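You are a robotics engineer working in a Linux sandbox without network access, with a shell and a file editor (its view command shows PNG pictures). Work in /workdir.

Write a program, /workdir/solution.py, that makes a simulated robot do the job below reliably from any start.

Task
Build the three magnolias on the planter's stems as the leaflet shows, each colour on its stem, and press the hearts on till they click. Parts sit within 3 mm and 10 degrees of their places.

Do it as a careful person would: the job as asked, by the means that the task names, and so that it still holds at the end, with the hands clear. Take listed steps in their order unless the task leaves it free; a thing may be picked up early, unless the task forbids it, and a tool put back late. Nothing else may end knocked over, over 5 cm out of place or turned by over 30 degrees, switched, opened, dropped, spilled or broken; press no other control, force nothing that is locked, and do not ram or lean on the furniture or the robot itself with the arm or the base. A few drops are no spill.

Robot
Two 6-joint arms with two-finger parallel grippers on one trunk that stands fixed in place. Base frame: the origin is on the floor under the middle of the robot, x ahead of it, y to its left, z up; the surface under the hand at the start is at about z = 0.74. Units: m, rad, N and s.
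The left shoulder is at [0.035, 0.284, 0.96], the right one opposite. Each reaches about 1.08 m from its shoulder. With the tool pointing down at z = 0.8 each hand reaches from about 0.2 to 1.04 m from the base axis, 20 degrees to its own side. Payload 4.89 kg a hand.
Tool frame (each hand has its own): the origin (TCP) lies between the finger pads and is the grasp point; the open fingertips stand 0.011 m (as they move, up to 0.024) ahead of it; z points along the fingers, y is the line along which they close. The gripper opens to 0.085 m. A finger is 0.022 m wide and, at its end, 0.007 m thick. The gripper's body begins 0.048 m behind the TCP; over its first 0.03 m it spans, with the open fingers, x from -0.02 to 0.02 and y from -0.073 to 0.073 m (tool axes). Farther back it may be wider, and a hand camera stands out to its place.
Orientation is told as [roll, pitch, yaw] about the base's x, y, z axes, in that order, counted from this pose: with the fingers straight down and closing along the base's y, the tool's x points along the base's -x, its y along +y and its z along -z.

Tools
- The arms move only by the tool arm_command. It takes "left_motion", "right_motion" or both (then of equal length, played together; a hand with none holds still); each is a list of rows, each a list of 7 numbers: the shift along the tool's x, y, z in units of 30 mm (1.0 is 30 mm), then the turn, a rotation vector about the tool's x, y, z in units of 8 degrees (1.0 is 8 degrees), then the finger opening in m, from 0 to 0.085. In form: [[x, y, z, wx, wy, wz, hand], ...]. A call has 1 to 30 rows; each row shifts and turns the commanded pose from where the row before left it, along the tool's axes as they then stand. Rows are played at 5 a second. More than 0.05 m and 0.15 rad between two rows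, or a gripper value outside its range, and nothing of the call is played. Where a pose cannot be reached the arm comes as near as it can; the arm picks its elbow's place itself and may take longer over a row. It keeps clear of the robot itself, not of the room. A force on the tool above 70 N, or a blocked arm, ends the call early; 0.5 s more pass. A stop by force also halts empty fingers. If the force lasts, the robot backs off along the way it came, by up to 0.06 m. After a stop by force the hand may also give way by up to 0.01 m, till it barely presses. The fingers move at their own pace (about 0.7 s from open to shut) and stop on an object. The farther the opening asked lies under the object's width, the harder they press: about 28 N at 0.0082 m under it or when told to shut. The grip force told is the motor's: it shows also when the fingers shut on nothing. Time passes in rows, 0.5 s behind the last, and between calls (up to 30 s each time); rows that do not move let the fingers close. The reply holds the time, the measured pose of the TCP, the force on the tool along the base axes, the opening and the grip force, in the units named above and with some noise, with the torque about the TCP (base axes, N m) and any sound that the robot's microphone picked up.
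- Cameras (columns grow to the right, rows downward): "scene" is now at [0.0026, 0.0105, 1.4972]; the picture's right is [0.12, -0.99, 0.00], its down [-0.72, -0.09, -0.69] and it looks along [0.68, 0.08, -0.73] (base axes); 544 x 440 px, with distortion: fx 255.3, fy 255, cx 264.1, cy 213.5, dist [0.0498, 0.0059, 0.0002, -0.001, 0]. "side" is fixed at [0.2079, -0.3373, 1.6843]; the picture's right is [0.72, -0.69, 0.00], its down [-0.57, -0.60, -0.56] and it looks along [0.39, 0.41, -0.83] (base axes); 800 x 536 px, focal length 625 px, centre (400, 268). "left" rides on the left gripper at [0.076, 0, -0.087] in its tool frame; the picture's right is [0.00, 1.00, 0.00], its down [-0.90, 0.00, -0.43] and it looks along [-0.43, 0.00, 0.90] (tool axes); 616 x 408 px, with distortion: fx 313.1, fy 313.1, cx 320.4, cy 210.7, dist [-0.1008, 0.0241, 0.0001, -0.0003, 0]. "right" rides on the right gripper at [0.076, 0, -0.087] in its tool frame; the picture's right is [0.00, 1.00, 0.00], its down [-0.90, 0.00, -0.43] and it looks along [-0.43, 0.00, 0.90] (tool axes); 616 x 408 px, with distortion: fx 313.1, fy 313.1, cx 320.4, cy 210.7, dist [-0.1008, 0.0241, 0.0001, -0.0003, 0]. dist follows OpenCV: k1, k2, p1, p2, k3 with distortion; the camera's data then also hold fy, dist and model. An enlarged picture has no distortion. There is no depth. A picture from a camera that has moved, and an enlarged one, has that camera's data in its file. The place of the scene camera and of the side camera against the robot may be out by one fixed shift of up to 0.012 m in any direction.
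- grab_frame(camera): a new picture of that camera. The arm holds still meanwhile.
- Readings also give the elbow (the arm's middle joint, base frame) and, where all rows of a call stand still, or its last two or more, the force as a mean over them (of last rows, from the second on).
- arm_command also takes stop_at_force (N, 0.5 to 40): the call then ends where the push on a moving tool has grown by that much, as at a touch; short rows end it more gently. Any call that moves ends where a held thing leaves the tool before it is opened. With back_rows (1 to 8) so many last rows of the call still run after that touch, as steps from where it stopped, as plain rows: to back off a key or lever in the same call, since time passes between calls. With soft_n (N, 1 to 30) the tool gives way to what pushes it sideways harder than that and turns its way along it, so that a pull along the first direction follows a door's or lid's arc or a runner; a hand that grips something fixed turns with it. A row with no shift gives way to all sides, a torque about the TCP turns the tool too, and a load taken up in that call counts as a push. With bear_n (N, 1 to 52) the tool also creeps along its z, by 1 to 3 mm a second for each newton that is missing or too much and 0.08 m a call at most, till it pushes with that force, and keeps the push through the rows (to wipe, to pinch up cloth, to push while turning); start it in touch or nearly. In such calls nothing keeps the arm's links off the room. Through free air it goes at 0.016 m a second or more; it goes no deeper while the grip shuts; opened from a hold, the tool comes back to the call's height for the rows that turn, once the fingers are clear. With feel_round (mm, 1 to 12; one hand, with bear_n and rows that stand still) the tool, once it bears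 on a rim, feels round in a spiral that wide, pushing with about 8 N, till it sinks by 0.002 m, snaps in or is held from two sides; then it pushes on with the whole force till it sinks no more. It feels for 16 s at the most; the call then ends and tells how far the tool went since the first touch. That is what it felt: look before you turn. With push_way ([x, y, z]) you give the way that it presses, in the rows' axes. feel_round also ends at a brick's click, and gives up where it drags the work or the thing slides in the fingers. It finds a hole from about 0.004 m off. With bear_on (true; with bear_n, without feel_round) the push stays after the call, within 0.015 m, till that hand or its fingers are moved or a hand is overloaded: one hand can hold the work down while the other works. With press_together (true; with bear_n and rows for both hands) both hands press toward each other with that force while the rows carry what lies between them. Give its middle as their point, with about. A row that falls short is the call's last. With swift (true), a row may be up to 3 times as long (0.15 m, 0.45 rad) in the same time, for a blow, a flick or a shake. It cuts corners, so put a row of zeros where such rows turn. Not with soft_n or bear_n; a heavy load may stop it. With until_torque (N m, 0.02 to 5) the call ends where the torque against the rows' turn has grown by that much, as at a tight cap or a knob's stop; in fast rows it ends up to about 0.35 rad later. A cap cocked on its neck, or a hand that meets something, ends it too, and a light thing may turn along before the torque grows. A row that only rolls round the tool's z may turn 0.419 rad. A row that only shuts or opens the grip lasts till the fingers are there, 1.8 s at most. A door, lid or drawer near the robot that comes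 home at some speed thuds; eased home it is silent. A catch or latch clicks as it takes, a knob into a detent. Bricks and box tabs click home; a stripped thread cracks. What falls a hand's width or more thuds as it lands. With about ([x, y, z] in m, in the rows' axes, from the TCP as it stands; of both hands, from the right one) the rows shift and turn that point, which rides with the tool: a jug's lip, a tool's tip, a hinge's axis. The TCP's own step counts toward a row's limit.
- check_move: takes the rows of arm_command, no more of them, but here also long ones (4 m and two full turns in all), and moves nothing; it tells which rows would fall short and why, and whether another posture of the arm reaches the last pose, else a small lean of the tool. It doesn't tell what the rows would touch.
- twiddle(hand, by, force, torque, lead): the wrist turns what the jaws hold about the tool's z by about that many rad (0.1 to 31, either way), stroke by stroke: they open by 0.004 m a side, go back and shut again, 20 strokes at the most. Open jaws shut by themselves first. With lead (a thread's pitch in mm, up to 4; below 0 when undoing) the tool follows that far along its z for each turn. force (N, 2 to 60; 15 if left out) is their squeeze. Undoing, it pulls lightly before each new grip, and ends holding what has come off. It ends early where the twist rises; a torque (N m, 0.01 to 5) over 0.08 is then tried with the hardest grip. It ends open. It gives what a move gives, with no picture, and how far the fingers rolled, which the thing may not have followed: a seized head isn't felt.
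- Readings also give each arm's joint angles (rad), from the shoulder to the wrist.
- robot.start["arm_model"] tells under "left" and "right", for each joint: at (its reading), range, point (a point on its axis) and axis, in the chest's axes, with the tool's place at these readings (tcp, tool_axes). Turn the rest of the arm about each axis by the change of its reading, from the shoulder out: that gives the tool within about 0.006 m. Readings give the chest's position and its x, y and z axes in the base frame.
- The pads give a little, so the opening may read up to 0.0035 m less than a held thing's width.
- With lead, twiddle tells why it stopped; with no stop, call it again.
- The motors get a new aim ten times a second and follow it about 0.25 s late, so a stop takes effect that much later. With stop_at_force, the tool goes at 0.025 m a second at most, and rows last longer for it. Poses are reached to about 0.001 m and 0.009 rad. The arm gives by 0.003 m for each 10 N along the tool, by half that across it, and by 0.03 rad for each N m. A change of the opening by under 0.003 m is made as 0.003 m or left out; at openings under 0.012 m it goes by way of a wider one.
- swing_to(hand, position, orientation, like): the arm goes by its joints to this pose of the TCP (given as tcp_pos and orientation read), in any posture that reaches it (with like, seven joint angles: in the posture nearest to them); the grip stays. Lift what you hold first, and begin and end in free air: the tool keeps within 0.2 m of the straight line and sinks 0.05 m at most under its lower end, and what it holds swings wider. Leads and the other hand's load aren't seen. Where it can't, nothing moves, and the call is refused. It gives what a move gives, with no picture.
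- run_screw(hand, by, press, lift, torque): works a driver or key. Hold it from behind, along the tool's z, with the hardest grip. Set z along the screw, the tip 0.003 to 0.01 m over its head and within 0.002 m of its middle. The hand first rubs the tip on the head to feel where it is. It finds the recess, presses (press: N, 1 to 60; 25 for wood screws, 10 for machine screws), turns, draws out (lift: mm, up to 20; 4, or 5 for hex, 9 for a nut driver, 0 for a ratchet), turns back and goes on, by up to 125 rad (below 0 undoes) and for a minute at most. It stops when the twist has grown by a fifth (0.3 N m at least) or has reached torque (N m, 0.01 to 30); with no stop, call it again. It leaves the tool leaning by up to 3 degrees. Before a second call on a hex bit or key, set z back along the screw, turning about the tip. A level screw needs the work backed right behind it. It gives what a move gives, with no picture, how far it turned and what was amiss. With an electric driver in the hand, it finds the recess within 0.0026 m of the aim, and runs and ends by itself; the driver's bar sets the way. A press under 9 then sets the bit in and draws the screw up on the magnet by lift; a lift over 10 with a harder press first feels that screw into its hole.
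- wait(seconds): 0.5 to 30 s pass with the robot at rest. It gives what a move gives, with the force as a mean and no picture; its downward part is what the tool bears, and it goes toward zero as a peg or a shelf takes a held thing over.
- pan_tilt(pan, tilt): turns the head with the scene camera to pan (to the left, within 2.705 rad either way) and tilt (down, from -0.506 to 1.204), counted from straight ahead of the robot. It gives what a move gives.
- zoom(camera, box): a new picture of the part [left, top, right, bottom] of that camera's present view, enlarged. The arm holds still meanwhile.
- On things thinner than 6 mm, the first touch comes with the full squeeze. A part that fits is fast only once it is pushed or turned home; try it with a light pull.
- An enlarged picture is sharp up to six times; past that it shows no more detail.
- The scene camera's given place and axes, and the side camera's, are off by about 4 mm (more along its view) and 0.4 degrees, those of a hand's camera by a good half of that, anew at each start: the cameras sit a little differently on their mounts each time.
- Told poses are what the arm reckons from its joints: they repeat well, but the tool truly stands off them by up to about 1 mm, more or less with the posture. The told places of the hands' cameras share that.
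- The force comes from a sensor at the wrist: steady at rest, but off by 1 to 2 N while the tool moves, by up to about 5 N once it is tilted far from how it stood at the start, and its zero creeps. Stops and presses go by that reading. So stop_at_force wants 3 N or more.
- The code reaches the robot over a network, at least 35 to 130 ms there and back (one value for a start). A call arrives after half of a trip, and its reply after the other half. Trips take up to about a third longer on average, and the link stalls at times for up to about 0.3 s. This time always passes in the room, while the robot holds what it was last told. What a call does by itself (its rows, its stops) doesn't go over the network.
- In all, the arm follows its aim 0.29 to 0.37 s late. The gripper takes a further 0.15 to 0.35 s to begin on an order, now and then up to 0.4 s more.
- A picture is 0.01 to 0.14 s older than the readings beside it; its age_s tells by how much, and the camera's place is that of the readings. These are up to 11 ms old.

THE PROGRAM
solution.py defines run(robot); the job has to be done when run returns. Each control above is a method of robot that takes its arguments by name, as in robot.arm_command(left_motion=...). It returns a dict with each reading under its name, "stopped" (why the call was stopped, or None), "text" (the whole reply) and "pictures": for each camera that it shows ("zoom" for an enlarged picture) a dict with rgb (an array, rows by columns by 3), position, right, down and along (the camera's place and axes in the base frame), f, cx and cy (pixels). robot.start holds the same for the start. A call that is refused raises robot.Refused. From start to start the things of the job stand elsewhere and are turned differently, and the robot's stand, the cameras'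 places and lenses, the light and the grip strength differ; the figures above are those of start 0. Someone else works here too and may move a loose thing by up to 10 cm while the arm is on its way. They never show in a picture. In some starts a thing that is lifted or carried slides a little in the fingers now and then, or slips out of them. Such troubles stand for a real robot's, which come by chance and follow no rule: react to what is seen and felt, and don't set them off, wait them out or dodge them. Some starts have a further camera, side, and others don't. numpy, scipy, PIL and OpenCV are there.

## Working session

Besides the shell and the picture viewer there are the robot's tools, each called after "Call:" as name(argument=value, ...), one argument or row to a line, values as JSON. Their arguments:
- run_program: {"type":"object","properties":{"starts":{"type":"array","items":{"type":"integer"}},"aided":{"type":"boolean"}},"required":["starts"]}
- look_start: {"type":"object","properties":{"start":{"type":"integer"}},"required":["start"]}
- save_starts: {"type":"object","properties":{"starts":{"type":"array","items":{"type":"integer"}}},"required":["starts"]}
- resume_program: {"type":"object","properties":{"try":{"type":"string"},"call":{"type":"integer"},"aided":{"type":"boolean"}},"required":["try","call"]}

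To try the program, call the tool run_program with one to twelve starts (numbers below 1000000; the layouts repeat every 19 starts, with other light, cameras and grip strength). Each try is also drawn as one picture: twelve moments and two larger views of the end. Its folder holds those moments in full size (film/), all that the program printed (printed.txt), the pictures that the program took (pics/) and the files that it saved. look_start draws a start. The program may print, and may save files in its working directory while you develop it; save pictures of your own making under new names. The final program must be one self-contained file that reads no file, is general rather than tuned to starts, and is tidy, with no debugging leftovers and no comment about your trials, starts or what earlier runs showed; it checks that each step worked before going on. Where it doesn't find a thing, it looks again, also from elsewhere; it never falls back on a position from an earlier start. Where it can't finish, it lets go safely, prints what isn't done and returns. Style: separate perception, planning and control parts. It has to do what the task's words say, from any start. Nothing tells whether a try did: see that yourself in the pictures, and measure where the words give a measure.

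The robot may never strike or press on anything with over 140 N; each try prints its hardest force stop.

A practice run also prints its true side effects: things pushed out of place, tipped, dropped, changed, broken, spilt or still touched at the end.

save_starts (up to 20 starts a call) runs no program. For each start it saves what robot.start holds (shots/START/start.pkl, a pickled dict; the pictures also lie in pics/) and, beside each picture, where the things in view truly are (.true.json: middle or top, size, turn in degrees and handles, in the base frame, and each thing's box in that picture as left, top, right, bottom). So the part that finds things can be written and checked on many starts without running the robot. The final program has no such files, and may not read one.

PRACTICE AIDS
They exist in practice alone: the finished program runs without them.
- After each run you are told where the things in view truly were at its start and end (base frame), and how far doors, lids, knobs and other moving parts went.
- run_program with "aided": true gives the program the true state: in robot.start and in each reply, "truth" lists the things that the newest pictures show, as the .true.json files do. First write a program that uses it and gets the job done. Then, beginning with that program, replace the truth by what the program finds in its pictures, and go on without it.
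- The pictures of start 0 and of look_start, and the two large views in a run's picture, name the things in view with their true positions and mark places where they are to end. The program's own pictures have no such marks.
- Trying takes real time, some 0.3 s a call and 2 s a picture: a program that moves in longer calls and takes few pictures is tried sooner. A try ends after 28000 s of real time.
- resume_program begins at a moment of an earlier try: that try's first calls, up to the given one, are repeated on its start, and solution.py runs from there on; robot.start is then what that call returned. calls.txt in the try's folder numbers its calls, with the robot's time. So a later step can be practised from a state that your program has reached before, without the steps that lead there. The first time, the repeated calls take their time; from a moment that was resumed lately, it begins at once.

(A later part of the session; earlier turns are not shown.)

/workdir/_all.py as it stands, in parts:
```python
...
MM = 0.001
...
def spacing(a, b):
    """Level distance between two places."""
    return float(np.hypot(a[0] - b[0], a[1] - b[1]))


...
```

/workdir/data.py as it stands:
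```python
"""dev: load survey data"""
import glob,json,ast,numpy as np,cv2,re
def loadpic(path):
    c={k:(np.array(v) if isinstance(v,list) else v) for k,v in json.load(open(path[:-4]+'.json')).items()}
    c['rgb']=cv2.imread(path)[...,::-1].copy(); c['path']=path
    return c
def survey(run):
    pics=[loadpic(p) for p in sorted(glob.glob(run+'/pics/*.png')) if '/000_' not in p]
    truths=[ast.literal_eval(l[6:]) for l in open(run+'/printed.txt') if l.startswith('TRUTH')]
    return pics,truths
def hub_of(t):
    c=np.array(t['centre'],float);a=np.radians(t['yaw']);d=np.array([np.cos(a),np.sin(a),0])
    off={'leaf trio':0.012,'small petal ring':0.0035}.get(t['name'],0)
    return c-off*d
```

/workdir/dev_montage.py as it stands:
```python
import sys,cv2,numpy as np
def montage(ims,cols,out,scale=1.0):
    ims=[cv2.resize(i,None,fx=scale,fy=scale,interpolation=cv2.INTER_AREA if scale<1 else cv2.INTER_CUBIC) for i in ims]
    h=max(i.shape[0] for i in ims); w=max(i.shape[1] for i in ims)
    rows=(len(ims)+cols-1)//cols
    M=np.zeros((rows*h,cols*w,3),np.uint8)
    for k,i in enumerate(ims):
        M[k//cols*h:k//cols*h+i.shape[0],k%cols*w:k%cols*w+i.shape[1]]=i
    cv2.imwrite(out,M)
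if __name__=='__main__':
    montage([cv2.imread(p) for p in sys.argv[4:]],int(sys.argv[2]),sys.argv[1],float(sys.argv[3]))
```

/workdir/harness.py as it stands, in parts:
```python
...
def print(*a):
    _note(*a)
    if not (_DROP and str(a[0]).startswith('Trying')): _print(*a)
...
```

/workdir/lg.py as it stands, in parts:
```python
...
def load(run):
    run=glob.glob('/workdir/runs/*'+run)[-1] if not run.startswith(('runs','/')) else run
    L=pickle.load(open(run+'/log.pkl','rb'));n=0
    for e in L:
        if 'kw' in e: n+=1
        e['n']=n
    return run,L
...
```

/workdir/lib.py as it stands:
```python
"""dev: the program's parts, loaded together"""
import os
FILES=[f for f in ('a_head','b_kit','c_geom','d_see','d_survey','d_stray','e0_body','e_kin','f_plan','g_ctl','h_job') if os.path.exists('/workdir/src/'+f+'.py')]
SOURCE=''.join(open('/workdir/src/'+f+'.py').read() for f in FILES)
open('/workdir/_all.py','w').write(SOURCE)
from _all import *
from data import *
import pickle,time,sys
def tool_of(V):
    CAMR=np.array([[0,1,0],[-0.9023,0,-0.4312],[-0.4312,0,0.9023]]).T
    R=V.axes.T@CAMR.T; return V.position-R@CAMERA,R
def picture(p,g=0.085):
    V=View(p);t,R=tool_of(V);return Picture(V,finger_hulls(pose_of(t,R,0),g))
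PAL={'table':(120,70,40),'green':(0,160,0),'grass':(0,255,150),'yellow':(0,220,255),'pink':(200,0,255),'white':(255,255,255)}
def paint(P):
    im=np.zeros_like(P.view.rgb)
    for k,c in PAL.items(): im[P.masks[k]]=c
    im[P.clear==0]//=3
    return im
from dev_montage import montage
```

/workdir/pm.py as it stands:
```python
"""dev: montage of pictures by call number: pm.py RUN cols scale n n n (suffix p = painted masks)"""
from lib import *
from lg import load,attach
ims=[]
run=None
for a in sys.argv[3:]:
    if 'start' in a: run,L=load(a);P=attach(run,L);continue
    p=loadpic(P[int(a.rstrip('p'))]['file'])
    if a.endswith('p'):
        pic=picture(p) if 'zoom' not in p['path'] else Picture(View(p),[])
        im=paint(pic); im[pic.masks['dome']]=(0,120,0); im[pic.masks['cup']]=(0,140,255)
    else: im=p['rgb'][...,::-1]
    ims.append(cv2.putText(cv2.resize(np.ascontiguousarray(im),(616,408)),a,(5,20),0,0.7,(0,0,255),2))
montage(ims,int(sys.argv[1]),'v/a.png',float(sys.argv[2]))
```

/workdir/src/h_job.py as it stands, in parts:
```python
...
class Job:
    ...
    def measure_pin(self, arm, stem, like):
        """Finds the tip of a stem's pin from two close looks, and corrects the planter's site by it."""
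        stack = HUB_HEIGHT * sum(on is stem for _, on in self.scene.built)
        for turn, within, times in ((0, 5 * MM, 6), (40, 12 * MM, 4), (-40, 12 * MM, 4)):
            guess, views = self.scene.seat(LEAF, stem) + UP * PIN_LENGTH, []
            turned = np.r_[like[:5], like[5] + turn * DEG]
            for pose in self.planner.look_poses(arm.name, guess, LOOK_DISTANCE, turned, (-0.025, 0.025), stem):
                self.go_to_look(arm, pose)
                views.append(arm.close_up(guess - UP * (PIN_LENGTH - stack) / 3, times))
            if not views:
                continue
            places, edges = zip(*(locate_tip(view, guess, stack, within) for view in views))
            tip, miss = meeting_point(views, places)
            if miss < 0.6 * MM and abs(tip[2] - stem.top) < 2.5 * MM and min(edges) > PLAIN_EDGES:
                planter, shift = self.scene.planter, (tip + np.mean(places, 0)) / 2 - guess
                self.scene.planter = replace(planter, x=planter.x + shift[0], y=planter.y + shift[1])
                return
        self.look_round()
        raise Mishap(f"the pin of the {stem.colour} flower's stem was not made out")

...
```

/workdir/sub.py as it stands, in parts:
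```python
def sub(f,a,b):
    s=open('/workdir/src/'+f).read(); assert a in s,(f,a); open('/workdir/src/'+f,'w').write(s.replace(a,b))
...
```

```bash
cd /workdir && python - <<'EOF'
from sub import *
sub('h_job.py','''        for turn, within, times in ((0, 5 * MM, 6), (40, 12 * MM, 4), (-40, 12 * MM, 4)):
''','''        for turn, within, times, off_height in ((0, 5 * MM, 6, 2.5 * MM), (40, 12 * MM, 4, 3.5 * MM), (-40, 12 * MM, 4, 4.5 * MM)):
''')
sub('h_job.py','abs(tip[2] - stem.top) < 2.5 * MM and','abs(tip[2] - stem.top) < off_height and')
EOF
python st.py 016_start68 016_start69 016_start70; python lg.py 016_start67 464 512 -s | grep -v locate | cut -c1-250;  python pm.py 4 0.65 016_start67 144 146 148 150 323 325 327 329
```

```text
== start68
115  survey 10
115 RECOVER the pin of the yellow flower's stem was not made out
115  move left leaf  1 stem 2 lean 0>0
133 RECOVER the leaf trio is not on its stem
142  search 1 leaf  true [ 0.085 -0.115  0.006] t 0 off 0.12 | m3.89 d12 t0
142  move right leaf  1 stem 2 lean 0>0
165  move right large 2 stem 0 lean 0>0
289 RECOVER ng left the tool; the commanded pose is now the measured one
299  search 6 small true [ 0.379 -0.003  0.014] t 0 off 0.08 | m3.23 d5 t0
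299  move right small 6 stem 1 lean 0>0
319  move right small 9 stem 2 lean 0>0
352 RECOVER e right arm was stopped: the held thing left the tool (test)
364  search 12 flowe true [-0.001 -0.248  0.008] t 90 off 0.07 | m0.90 d2 t90
364  move right heart 12 stem None lean 38>52
374 RECOVER e right arm was stopped: the held thing left the tool (test)
385  search 12 flowe true [ 0.14  -0.404 -0.732] t 90 off 0.23 | none
399  survey 3
399  move right heart 10 stem None lean 38>52
412  move right heart 10 stem 0 lean 0>0
460 RECOVER the heart did not click
475  search 11 flowe true [ 0.266 -0.222  0.011] t 0 off 0.00 | m0.95 d1 t0
475  move right heart 11 stem 1 lean 0>0
493 RECOVER the heart is not on its stem
502  search 11 flowe true [ 0.359 -0.087  0.008] t 90 off 0.37 | none
516  survey 1
530  survey 2
530  move right heart 11 stem None lean 38>52
543  move left heart 11 stem 1 lean 0>0
570 RECOVER the heart is not where it was
578  search 2 large true [-0.126 -0.     0.123] t 0 off 0.70 | m0.77 d542 t122
578 RECOVER no way to take the heart was found
586  search 2 large true [-0.126 -0.     0.123] t 0 off 0.53 | m0.78 d547 t122
586 RECOVER no way to take the heart was found
594  search 2 large true [-0.126 -0.     0.123] t 0 off 0.53 | m0.75 d711 t122
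608  survey 1
608  move left heart 2 stem None lean 45>45
612 RECOVER the heart is not where it was
620  search 2 large true [-0.126 -0.     0.123] t 0 off 0.70 | m0.76 d542 t122
== start69
91 RECOVER he left arm was stopped: the held thing left the tool (test)
101  search 4 leaf  true [ 0.082 -0.108  0.011] t 18 off 0.11 | m4.06 d14 t21
101  move left leaf  4 stem None lean 21>0
107 RECOVER he left arm was stopped: the held thing left the tool (test)
117  search 4 leaf  true [ 0.206 -0.145  0.009] t 11 off 0.02 | m4.24 d14 t14
117  move left leaf  4 stem None lean 14>0
126  move left leaf  4 stem 1 lean 0>0
172 RECOVER he left arm was stopped: the held thing left the tool (test)
182  search 1 leaf  true [-0.12  -0.204  0.006] t 0 off 0.03 | m4.22 d11 t0
182  move left leaf  1 stem 2 lean 0>0
206  move left large 2 stem 0 lean 0>0
365 RECOVER e right arm was stopped: the held thing left the tool (test)
376  search 10 flowe true [ 0.175 -0.155  0.008] t 90 off 0.11 | m0.93 d1 t90
376  move right heart 10 stem None lean 38>52
389  move left heart 10 stem 0 lean 0>0
== start70
108 RECOVER the fingers did not get hold of the leaf trio
117  search 1 leaf  true [-0.393 -0.2    0.006] t 0 off 0.05 | m4.10 d14 t4
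117  move left leaf  1 stem None lean 4>0
126  move right leaf  1 stem 2 lean 0>0
201 RECOVER ng left the tool; the commanded pose is now the measured one
211  search 5 large true [-0.182 -0.192  0.011] t 0 off 0.07 | m3.34 d2 t0
211  move left large 5 stem 1 lean 0>0
231  move left large 8 stem 2 lean 0>0
244 RECOVER he left arm was stopped: the held thing left the tool (test)
254  search 8 large true [-0.325 -0.046  0.011] t 0 off 0.07 | m4.71 d2 t0
254  move left large 8 stem 2 lean 0>0
274  move left small 3 stem 0 lean 0>0
304 RECOVER e right arm was stopped: the held thing left the tool (test)
314  search 6 small true [0.442 0.044 0.014] t 0 off 0.10 | m2.98 d5 t0
314  move left small 6 stem 1 lean 10>10
343  move right small 9 stem 2 lean 0>0
446 RECOVER e right arm was stopped: the held thing left the tool (test)
456  search 12 flowe true [ 0.334 -0.038  0.011] t 0 off 0.02 | m0.94 d2 t0
456  move left heart 12 stem 2 lean 0>0
     *find_again near=[0.7856 0.1142 1.0147] found={'kind': 'heart', 'colour': 'heart', 'foot': array([0.8276, 0.0331, 0.7481]), 'axes': array([[-0.    , -0.6191, -0.7853],
       [ 0.    , -0.7853,  0.6191],
       [-1.    ,  0.    ,  0.    ]]), 'match': 0.8308281279436951}
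     *carry_out arm=right stem=None to=[ 0.7086 -0.0368  0.7481] pick=[ 0.8138  0.0302  0.7668  0.615  -0.3304  1.0777] put=[ 0.6948 -0.0397  0.7668  0.615  -0.3304  1.0777] kind=heart colour=heart foot=[0.8276 0.0331 0.7481] axes=z[-0.79  0.62  0.  
     *look_at ok=False kind=heart colour=heart foot=[0.8265 0.0347 0.7481] axes=z[-0.69  0.72  0.  ]x134 match=0.8308
     *carry_out arm=right stem=None to=[ 0.7076 -0.0379  0.7481] pick=[ 0.8124  0.0337  0.7668  0.5639 -0.4116  0.9403] put=[ 0.6935 -0.0389  0.7668  0.5639 -0.4116  0.9403] kind=heart colour=heart foot=[0.8265 0.0347 0.7481] axes=z[-0.69  0.72  0.  
     *look_at ok=False kind=heart colour=heart foot=[0.8262 0.0343 0.7481] axes=z[-0.66  0.75  0.  ]x131 match=0.8308
     *carry_out arm=right stem=None to=[ 0.7073 -0.0383  0.7481] pick=[ 0.812   0.0339  0.7668  0.5445 -0.437   0.8945] put=[ 0.6931 -0.0386  0.7668  0.5445 -0.437   0.8945] kind=heart colour=heart foot=[0.8262 0.0343 0.7481] axes=z[-0.66  0.75  0.  
     *look_at ok=False kind=heart colour=heart foot=[0.8262 0.0346 0.7481] axes=z[-0.68  0.73  0.  ]x133 match=0.8308
     *carry_out arm=right stem=None to=[ 0.7075 -0.038   0.7481] pick=[ 0.812   0.0338  0.7668  0.5576 -0.4201  0.925 ] put=[ 0.6933 -0.0388  0.7668  0.5576 -0.4201  0.925 ] kind=heart colour=heart foot=[0.8262 0.0346 0.7481] axes=z[-0.68  0.73  0.  
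     *look_at ok=False kind=heart colour=heart foot=[0.8263 0.0352 0.7481] axes=z[-0.69  0.72  0.  ]x134 match=0.8308
     *carry_out arm=right stem=None to=[ 0.7076 -0.0379  0.7481] pick=[ 0.8122  0.0341  0.7668  0.5639 -0.4116  0.9403] put=[ 0.6935 -0.0389  0.7668  0.5639 -0.4116  0.9403] kind=heart colour=heart foot=[0.8263 0.0352 0.7481] axes=z[-0.69  0.72  0.  
     *look_at ok=False kind=heart colour=heart foot=[0.8266 0.0347 0.7481] axes=z[-0.68  0.73  0.  ]x133 match=0.8308
     *carry_out arm=right stem=None to=[ 0.7075 -0.038   0.7481] pick=[ 0.8124  0.0339  0.7668  0.5576 -0.4201  0.925 ] put=[ 0.6933 -0.0388  0.7668  0.5576 -0.4201  0.925 ] kind=heart colour=heart foot=[0.8266 0.0347 0.7481] axes=z[-0.68  0.73  0.  
     *look_at ok=False kind=heart colour=heart foot=[0.8266 0.035  0.7481] axes=z[-0.71  0.7   0.  ]x136 match=0.8308
     *carry_out arm=right stem=None to=[ 0.7079 -0.0377  0.7481] pick=[ 0.8125  0.0335  0.7668  0.5762 -0.3942  0.9708] put=[ 0.6938 -0.0391  0.7668  0.5762 -0.3942  0.9708] kind=heart colour=heart foot=[0.8266 0.035  0.7481] axes=z[-0.71  0.7   0.  
     *look_at ok=False kind=heart colour=heart foot=[0.8268 0.035  0.7481] axes=z[-0.71  0.7   0.  ]x136 match=0.8308
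     *carry_out arm=right stem=None to=[ 0.7079 -0.0377  0.7481] pick=[ 0.8127  0.0336  0.7668  0.5762 -0.3942  0.9708] put=[ 0.6938 -0.0391  0.7668  0.5762 -0.3942  0.9708] kind=heart colour=heart foot=[0.8268 0.035  0.7481] axes=z[-0.71  0.7   0.  
     *look_at ok=False kind=heart colour=heart foot=[0.8265 0.0342 0.7481] axes=z[-0.67  0.74  0.  ]x132 match=0.8308
     *carry_out arm=right stem=None to=[ 0.7074 -0.0382  0.7481] pick=[ 0.8123  0.0337  0.7668  0.5511 -0.4286  0.9098] put=[ 0.6932 -0.0387  0.7668  0.5511 -0.4286  0.9098] kind=heart colour=heart foot=[0.8265 0.0342 0.7481] axes=z[-0.67  0.74  0.  
     *look_at ok=False kind=heart colour=heart foot=[0.8267 0.035  0.7481] axes=z[-0.7   0.71  0.  ]x135 match=0.8308
     *carry_out arm=right stem=None to=[ 0.7077 -0.0378  0.7481] pick=[ 0.8126  0.0338  0.7668  0.5701 -0.4029  0.9556] put=[ 0.6936 -0.039   0.7668  0.5701 -0.4029  0.9556] kind=heart colour=heart foot=[0.8267 0.035  0.7481] axes=z[-0.7   0.71  0.  
     *look_at ok=False kind=heart colour=heart foot=[0.8264 0.0348 0.7481] axes=z[-0.69  0.72  0.  ]x134 match=0.8308
     *carry_out arm=right stem=None to=[ 0.7076 -0.0379  0.7481] pick=[ 0.8123  0.0338  0.7668  0.5639 -0.4116  0.9403] put=[ 0.6935 -0.0389  0.7668  0.5639 -0.4116  0.9403] kind=heart colour=heart foot=[0.8264 0.0348 0.7481] axes=z[-0.69  0.72  0.  
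     *look_at ok=False kind=heart colour=heart foot=[0.8262 0.0346 0.7481] axes=z[-0.69  0.72  0.  ]x134 match=0.8308
```

View /workdir/v/a.png

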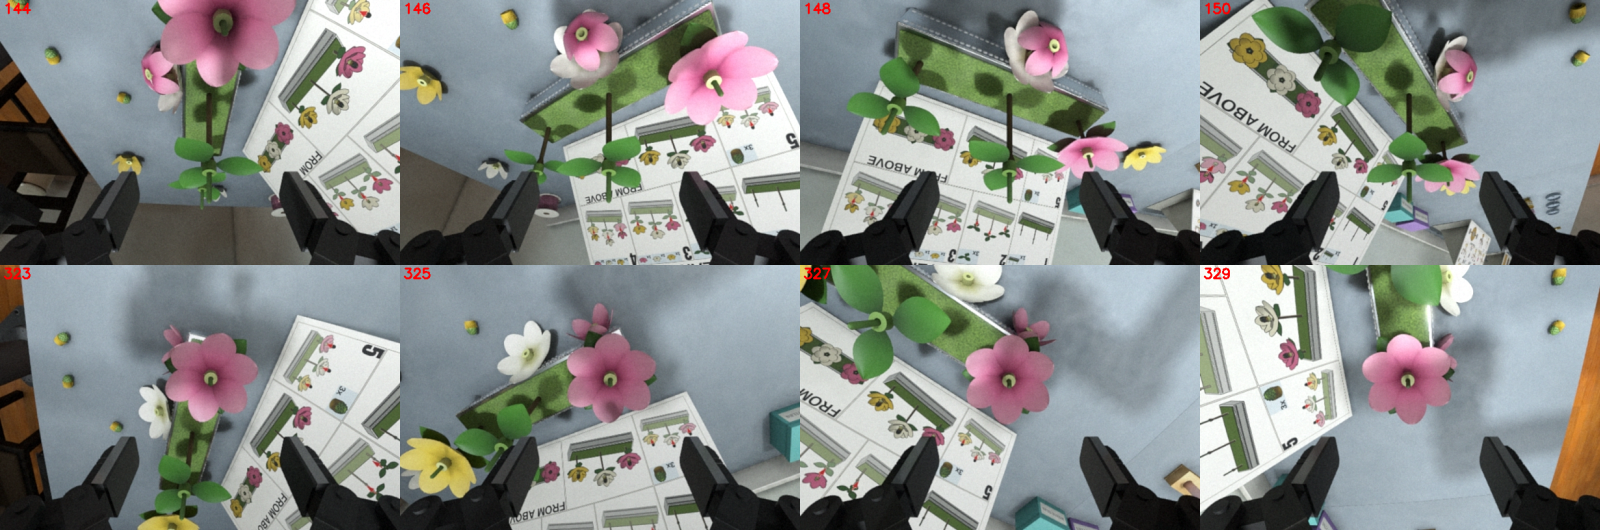

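```bash
cd /workdir && python lg.py 016_start68 436 462 | cut -c1-200;python lg.py 016_start68 486 494 | cut -c1-200; python lg.py 016_start67 467 472 | cut -c1-150; python pm.py 4 0.65 016_start67 468 468p 470 016_start68 $(python lg.py 016_start68 436 462 | grep -E 'close_up|shot' | cut -d' ' -f1 | tail -4) 578
```

```text
436 t=778 move_alone.travel.play r7 [0.4793, -0.2085, 0.8117] F[-1.2, 0.8, -0.7] g0.0236
437 t=782 grasp.advance.play r12 [0.4796, -0.2088, 0.7672] F[-1.5, 0.9, -0.7] g0.0236
438 t=783 grasp.set_fingers.play r2 [0.4796, -0.2088, 0.7672] F[-1.7, 1.0, -0.8] g0.0160
439 t=785 grasp.rise.play r4 [0.4791, -0.2088, 0.8115] F[-1.5, 0.7, -1.3] g0.0160
     *grasp foot=[-0.0051  0.      0.0282] axes=z[ 0.79 -0.   -0.61]x0
440 t=790 move_alone.travel.play r22 [0.4987, -0.1892, 0.8064] F[-0.1, 0.4, -0.1] g0.0160
441 t=793 lower.advance.play r16 [0.4987, -0.1891, 0.7636] F[-0.1, 0.1, 1.2] g0.0160 STOP:stopped in row 14 (right hand): the force on the tool changed by as mu
442 t=794 let_go.rise.play r1 [0.4987, -0.1891, 0.7636] F[-0.2, 0.2, 0.5] g0.0160
443 t=796 let_go.set_fingers.play r2 [0.4987, -0.1891, 0.7636] F[0.0, 0.1, 0.4] g0.0240
444 t=797 let_go.rise.play r4 [0.4985, -0.1889, 0.8095] F[0.1, 0.3, -0.1] g0.0240
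     *carry_out arm=left stem=1 to=[0.6583 0.1112 0.946 ] pick=[ 0.48   -0.19    0.7693 -0.     -0.     -0.9212] put=[ 0.6583  0.1112  0.9753  0.     -0.     -0.2762] kind=heart colour=heart foot=[ 0.
445 t=801 move_alone.travel.play r12 [0.4488, -0.5701, 1.0999] F[0.2, 0.0, -0.6] g0.0240
446 t=805 move_alone.travel.play l12 [0.6641, 0.1357, 1.0233] F[-1.0, 0.4, -0.1] g0.0852
447 t=0 carry_out.measure_pin.close_up
448 t=806 move_alone.travel.play l3 [0.6507, 0.0876, 1.0237] F[-0.5, 0.5, 0.4] g0.0852
449 t=0 carry_out.measure_pin.close_up
     *locate_hub place=[0.6582 0.1107 0.946 ] edges=1.597 guess=[0.6583 0.1112 0.946 ]
     *locate_pin place=[0.6578 0.1108 0.954 ] edges=1.92 guess=[0.6582 0.1107 0.954 ]
     *locate_hub place=[0.658  0.1105 0.946 ] edges=1.547 guess=[0.6583 0.1112 0.946 ]
     *locate_pin place=[0.6574 0.1101 0.954 ] edges=2.13 guess=[0.658  0.1105 0.954 ]
     *meeting_point tip=[0.6584 0.1105 0.9533] miss=5.267e-05
450 t=810 move_alone.travel.play l12 [0.4793, -0.1896, 0.82] F[-0.8, 0.4, 1.0] g0.0852
451 t=0 g.look_at.shot
452 t=0 g.look_at.close_up
     *look_at ok=True kind=heart colour=heart foot=[ 0.4801 -0.1913  0.74  ] axes=z[-0.  0.  1.]x-178 match=0.8962
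453 t=813 move_alone.travel.play l2 [0.4796, -0.1916, 0.8134] F[-0.7, 0.5, 0.7] g0.0244
454 t=816 grasp.advance.play l12 [0.48, -0.1913, 0.7685] F[-0.6, -0.2, 1.0] g0.0244
455 t=818 grasp.set_fingers.play l2 [0.48, -0.1913, 0.7685] F[-0.8, -0.1, 0.9] g0.0160
456 t=819 grasp.rise.play l4 [0.4798, -0.1914, 0.8137] F[-0.7, -0.3, 0.0] g0.0160
     *grasp foot=[ 0.     -0.      0.0285] axes=z[-0.  0. -1.]x-55
457 t=823 move_alone.travel.play l14 [0.6582, 0.1106, 1.0021] F[-0.8, -0.4, 0.2] g0.0128
458 t=825 lower.advance.play l5 [0.6582, 0.1105, 0.9857] F[-0.6, 0.3, 0.8] g0.0128
459 t=829 lower.advance.play l17 [0.6578, 0.1107, 0.9766] F[-4.2, 1.3, 16.8] g0.0128
460 t=830 lower.advance.play l4 [0.6577, 0.1107, 0.9765] F[-5.5, 1.8, 23.2] g0.0128
     *recover text=the heart did not click
     !Trying again: the heart did not click.
461 t=832 unload.rise.play l4 [0.6579, 0.1102, 1.0139] F[-0.9, -0.1, 0.1] g0.0128
462 t=836 move_alone.travel.play l13 [0.4798, -0.1904, 0.8133] F[-0.6, 0.3, 0.4] g0.0128
486 t=879 grasp.rise.play r4 [0.4782, -0.1871, 0.8142] F[0.0, 0.0, -1.1] g0.0156
     *grasp foot=[ 0.0003 -0.      0.0296] axes=z[-0.  0. -1.]x-167
487 t=883 DROP r12 [0.6381, 0.094, 1.0192] F[0.4, 0.1, -0.5] g0.0400 <heard: thud>
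     !DROP 9/14
488 t=885 move_alone.travel.play r14 [0.6379, 0.0938, 1.0197] F[0.4, -0.1, -0.6] g0.0000 STOP:the held thing left the tool (test)
489 t=886 let_go.rise.play r1 [0.6378, 0.094, 1.0206] F[0.1, 0.0, -0.8] g0.0000
490 t=888 let_go.set_fingers.play r2 [0.6378, 0.094, 1.0205] F[0.2, -0.1, -1.0] g0.0240
491 t=889 let_go.rise.play r1 [0.6378, 0.0939, 1.0298] F[0.3, 0.2, -1.2] g0.0240
492 t=891 move_alone.travel.play r2 [0.6574, 0.1115, 1.0239] F[0.2, 0.1, -0.5] g0.0848
493 t=0 settle.inspect.shot
     *recover text=the heart is not on its stem
     !Trying again: the heart is not on its stem.
494 t=895 move_alone.travel.play r17 [0.4501, -0.57, 1.099] F[0.3, 0.5, -1.1] g0.0848
467 t=933 move_alone.travel.play l14 [0.4496, 0.5692, 1.1017] F[1.0, 1.1, 0.9] g0.0851
468 t=938 move_alone.travel.play r18 [0.8053, 0.014, 0.8115] F[-0.7, 1.6, 0.4] g0.0849
469 t=0 g.look_at.shot
470 t=940 move_alone.travel.play r5 [0.8087, 0.0194, 0.9673] F[-1.2, 0.9, -0.1] g0.0849
471 t=0 g.look_at.shot
     *look_at ok=False kind=heart colour=heart foot=[0.8265 0.0347 0.7481] axes=z[-0.69  0.72  0.  ]x134 match=0.8308
     *carry_out arm=right stem=None to=[ 0.7076 -0.0379  0.7481] pick=[ 0.8124  0.0337  0.7668  0.5639 -0.4116  0.9403] put=[ 0.6935 -0.0389  0.7668  
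472 t=944 move_alone.travel.play r5 [0.8022, 0.0191, 0.8118] F[-1.2, 0.8, 0.1] g0.0849Traceback (most recent call last):
  File "/workdir/pm.py", line 8, in <module>
    p=loadpic(P[int(a.rstrip('p'))]['file'])
              ~^^^^^^^^^^^^^^^^^^^^
KeyError: 468
```

```bash
cd /workdir && python - <<'EOF'
from lib import *
from lg import load
run,L=load('016_start68')
for e in L:
    if 455<=e['n']<=467 and 'reply' in e:
        r=e['reply'];t=r['truth'][11];print(e['n'],e['stack'][-2:],r.get('left_tcp_pos'),r.get('left_finger_gap'),r.get('left_gripper_force'),t['centre'],t['yaw'],t['tilt'],r['stopped'],[l for l in r['text'].split('\n') if l.startswith('heard')])
EOF
python pm.py 4 0.65 016_start67 469 469p 471 016_start68 578
```

```text
455 ['set_fingers', 'play'] [0.48, -0.1913, 0.7685] 0.016 21.9 [0.48, -0.191, 0.751] 2.0 0 None []
456 ['rise', 'play'] [0.4798, -0.1914, 0.8137] 0.016 21.9 [0.479, -0.191, 0.796] 2.0 0 None []
457 ['travel', 'play'] [0.6582, 0.1106, 1.0021] 0.0128 16.5 [0.658, 0.111, 1.039] 62.0 4 None []
458 ['advance', 'play'] [0.6582, 0.1105, 0.9857] 0.0128 16.8 [0.658, 0.111, 1.022] 62.0 4 None []
459 ['advance', 'play'] [0.6578, 0.1107, 0.9766] 0.0128 16.3 [0.657, 0.111, 1.013] 62.0 4 None []
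460 ['advance', 'play'] [0.6577, 0.1107, 0.9765] 0.0128 16.4 [0.657, 0.111, 1.013] 62.0 3 None []
461 ['rise', 'play'] [0.6579, 0.1102, 1.0139] 0.0128 16.5 [0.657, 0.11, 1.051] 62.0 4 None []
462 ['travel', 'play'] [0.4798, -0.1904, 0.8133] 0.0128 16.8 [0.48, -0.19, 0.85] 24.0 3 None []
463 ['advance', 'play'] [0.4801, -0.1904, 0.7659] 0.0128 16.4 [0.48, -0.19, 0.802] 24.0 3 None []
464 ['rise', 'play'] [0.4799, -0.1905, 0.7668] 0.0128 16.5 [0.48, -0.19, 0.803] 24.0 3 None []
465 ['set_fingers', 'play'] [0.4799, -0.1906, 0.7667] 0.0236 0.1 [0.48, -0.187, 0.751] 22.0 0 None []
466 ['rise', 'play'] [0.4799, -0.1903, 0.8114] 0.0236 0.0 [0.48, -0.187, 0.751] 22.0 0 None []
467 ['travel', 'play'] [0.4496, 0.5691, 1.0999] 0.0236 0.0 [0.48, -0.187, 0.751] 22.0 0 None []
```

View /workdir/v/a.png

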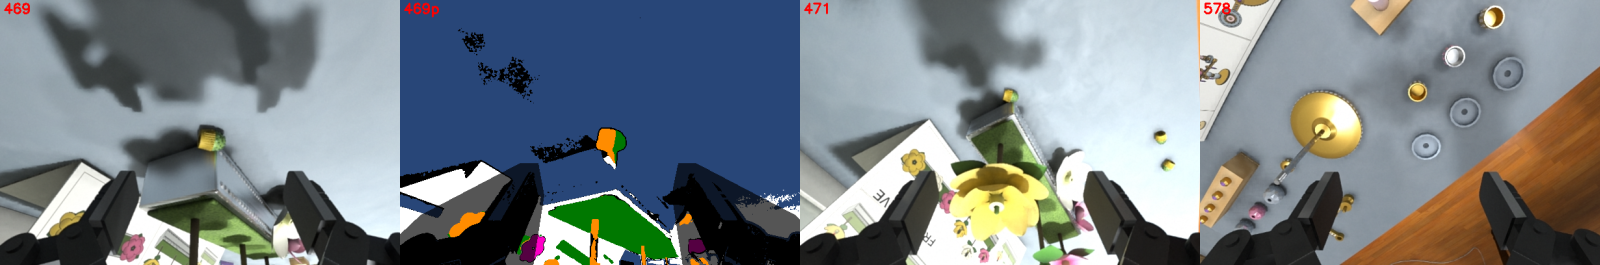

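```bash
cd /workdir && cat > t22.py <<'EOF'
"""dev: real slips and slides"""
from lib import *
from lg import load
import glob
ng=0;S=[]
for run in sorted(glob.glob('runs/01[1-9]*')+glob.glob('runs/0[2-9]*')):
    try: run,L=load(run)
    except Exception: continue
    held=None;n=0
    for i,e in enumerate(L):
        if e.get('name')=='carry_out': co=e['data']
        if e['kind']!='arm_command': continue
        a='left' if 'left_motion' in e['kw'] else 'right';r=e['reply'];T=r.get('truth');st=e['stack']
        tcp=np.array(r[a+'_tcp_pos']);R=Rotation.from_euler('xyz',r[a+'_orientation']).as_matrix()
        if 'grasp' in st and 'set_fingers' in st and e['kw'][a+'_motion'][0][6]==0 and r[a+'_finger_gap']>0.012:
            idx=T and 1+int(np.argmin([np.linalg.norm(t['centre']-tcp) for t in T[1:13]]))
            held=dict(t=r['clock'],tcp=tcp,gap=r[a+'_finger_gap'],rel=T and (T[idx]['centre']-tcp)@R,idx=idx);ng+=1;n+=1;continue
        if held and ('DROP' in st or e['kw'][a+'_motion'][-1][6]>0): held=None
        if held:
            if 'left the tool' in str(r['stopped']) or r[a+'_finger_gap']<0.005:
                print(run[-11:],e['n'],'SLIP grasp#',n,co['kind'][:5],st[-4:-1],'dt %.1f'%(r['clock']-held['t']),'moved %.2f up %.2f'%(spacing(tcp,held['tcp']),tcp[2]-held['tcp'][2]),'to go %.2f'%spacing(tcp,co['to']),'stem',co['stem']);held=None
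            elif 'lower' not in st:
                d=np.linalg.norm((T[held['idx']]['centre']-tcp)@R-held['rel']) if T else 0
                if d>0.003 or abs(r[a+'_finger_gap']-held['gap'])>0.0008:
                    print(run[-11:],e['n'],'slide',co['kind'][:5],st[-4:-1],'d %.4f dgap %.4f'%(d,r[a+'_finger_gap']-held['gap']));held=None
print(ng,'grasps')
EOF
python t22.py
```

```text
011_start33 151 SLIP grasp# 6 large ['go', 'move_alone', 'travel'] dt 2.7 moved 0.08 up 0.12 to go 0.24 stem 1
012_start38 46 SLIP grasp# 1 leaf  ['go', 'move_alone', 'travel'] dt 2.9 moved 0.05 up 0.15 to go 0.14 stem 0
012_start38 152 SLIP grasp# 5 large ['g', 'grasp', 'rise'] dt 1.3 moved 0.00 up 0.04 to go 0.58 stem 0
012_start38 322 slide heart ['go', 'move_alone', 'travel'] d 0.0016 dgap -0.0008
012_start38 374 SLIP grasp# 15 heart ['go', 'move_alone', 'travel'] dt 6.2 moved 0.03 up 0.04 to go 0.02 stem None
013_start48 132 SLIP grasp# 5 large ['go', 'move_alone', 'travel'] dt 3.3 moved 0.16 up 0.18 to go 0.14 stem 1
013_start48 162 slide large ['carry_out', 'mount', 'trim'] d 0.0031 dgap 0.0000
013_start48 324 SLIP grasp# 15 heart ['go', 'move_alone', 'travel'] dt 4.2 moved 0.03 up 0.05 to go 0.00 stem None
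013_start48 388 slide heart ['go', 'move_alone', 'travel'] d 0.0030 dgap 0.0000
014_start55 889 SLIP grasp# 20 heart ['go', 'move_alone', 'travel'] dt 3.9 moved 0.20 up 0.23 to go 0.06 stem 2
014_start55 942 slide heart ['g', 'grasp', 'rise'] d 0.0117 dgap 0.0000
015_start62 273 slide heart ['go', 'move_alone', 'travel'] d 0.0465 dgap -0.0033
015_start62 318 SLIP grasp# 14 heart ['go', 'move_alone', 'travel'] dt 3.0 moved 0.17 up 0.15 to go 0.16 stem None
015_start63 188 SLIP grasp# 6 large ['g', 'grasp', 'rise'] dt 1.4 moved 0.00 up 0.04 to go 0.52 stem 2
015_start65 216 SLIP grasp# 10 heart ['go', 'move_alone', 'travel'] dt 5.7 moved 0.34 up 0.04 to go 0.01 stem None
016_start68 289 SLIP grasp# 10 small ['go', 'move_alone', 'travel'] dt 3.3 moved 0.18 up 0.14 to go 0.30 stem 1
016_start68 457 slide heart ['go', 'move_alone', 'travel'] d 0.0544 dgap -0.0032
016_start70 201 SLIP grasp# 7 large ['go', 'move_alone', 'travel'] dt 3.0 moved 0.09 up 0.12 to go 0.20 stem 1
607 grasps
```

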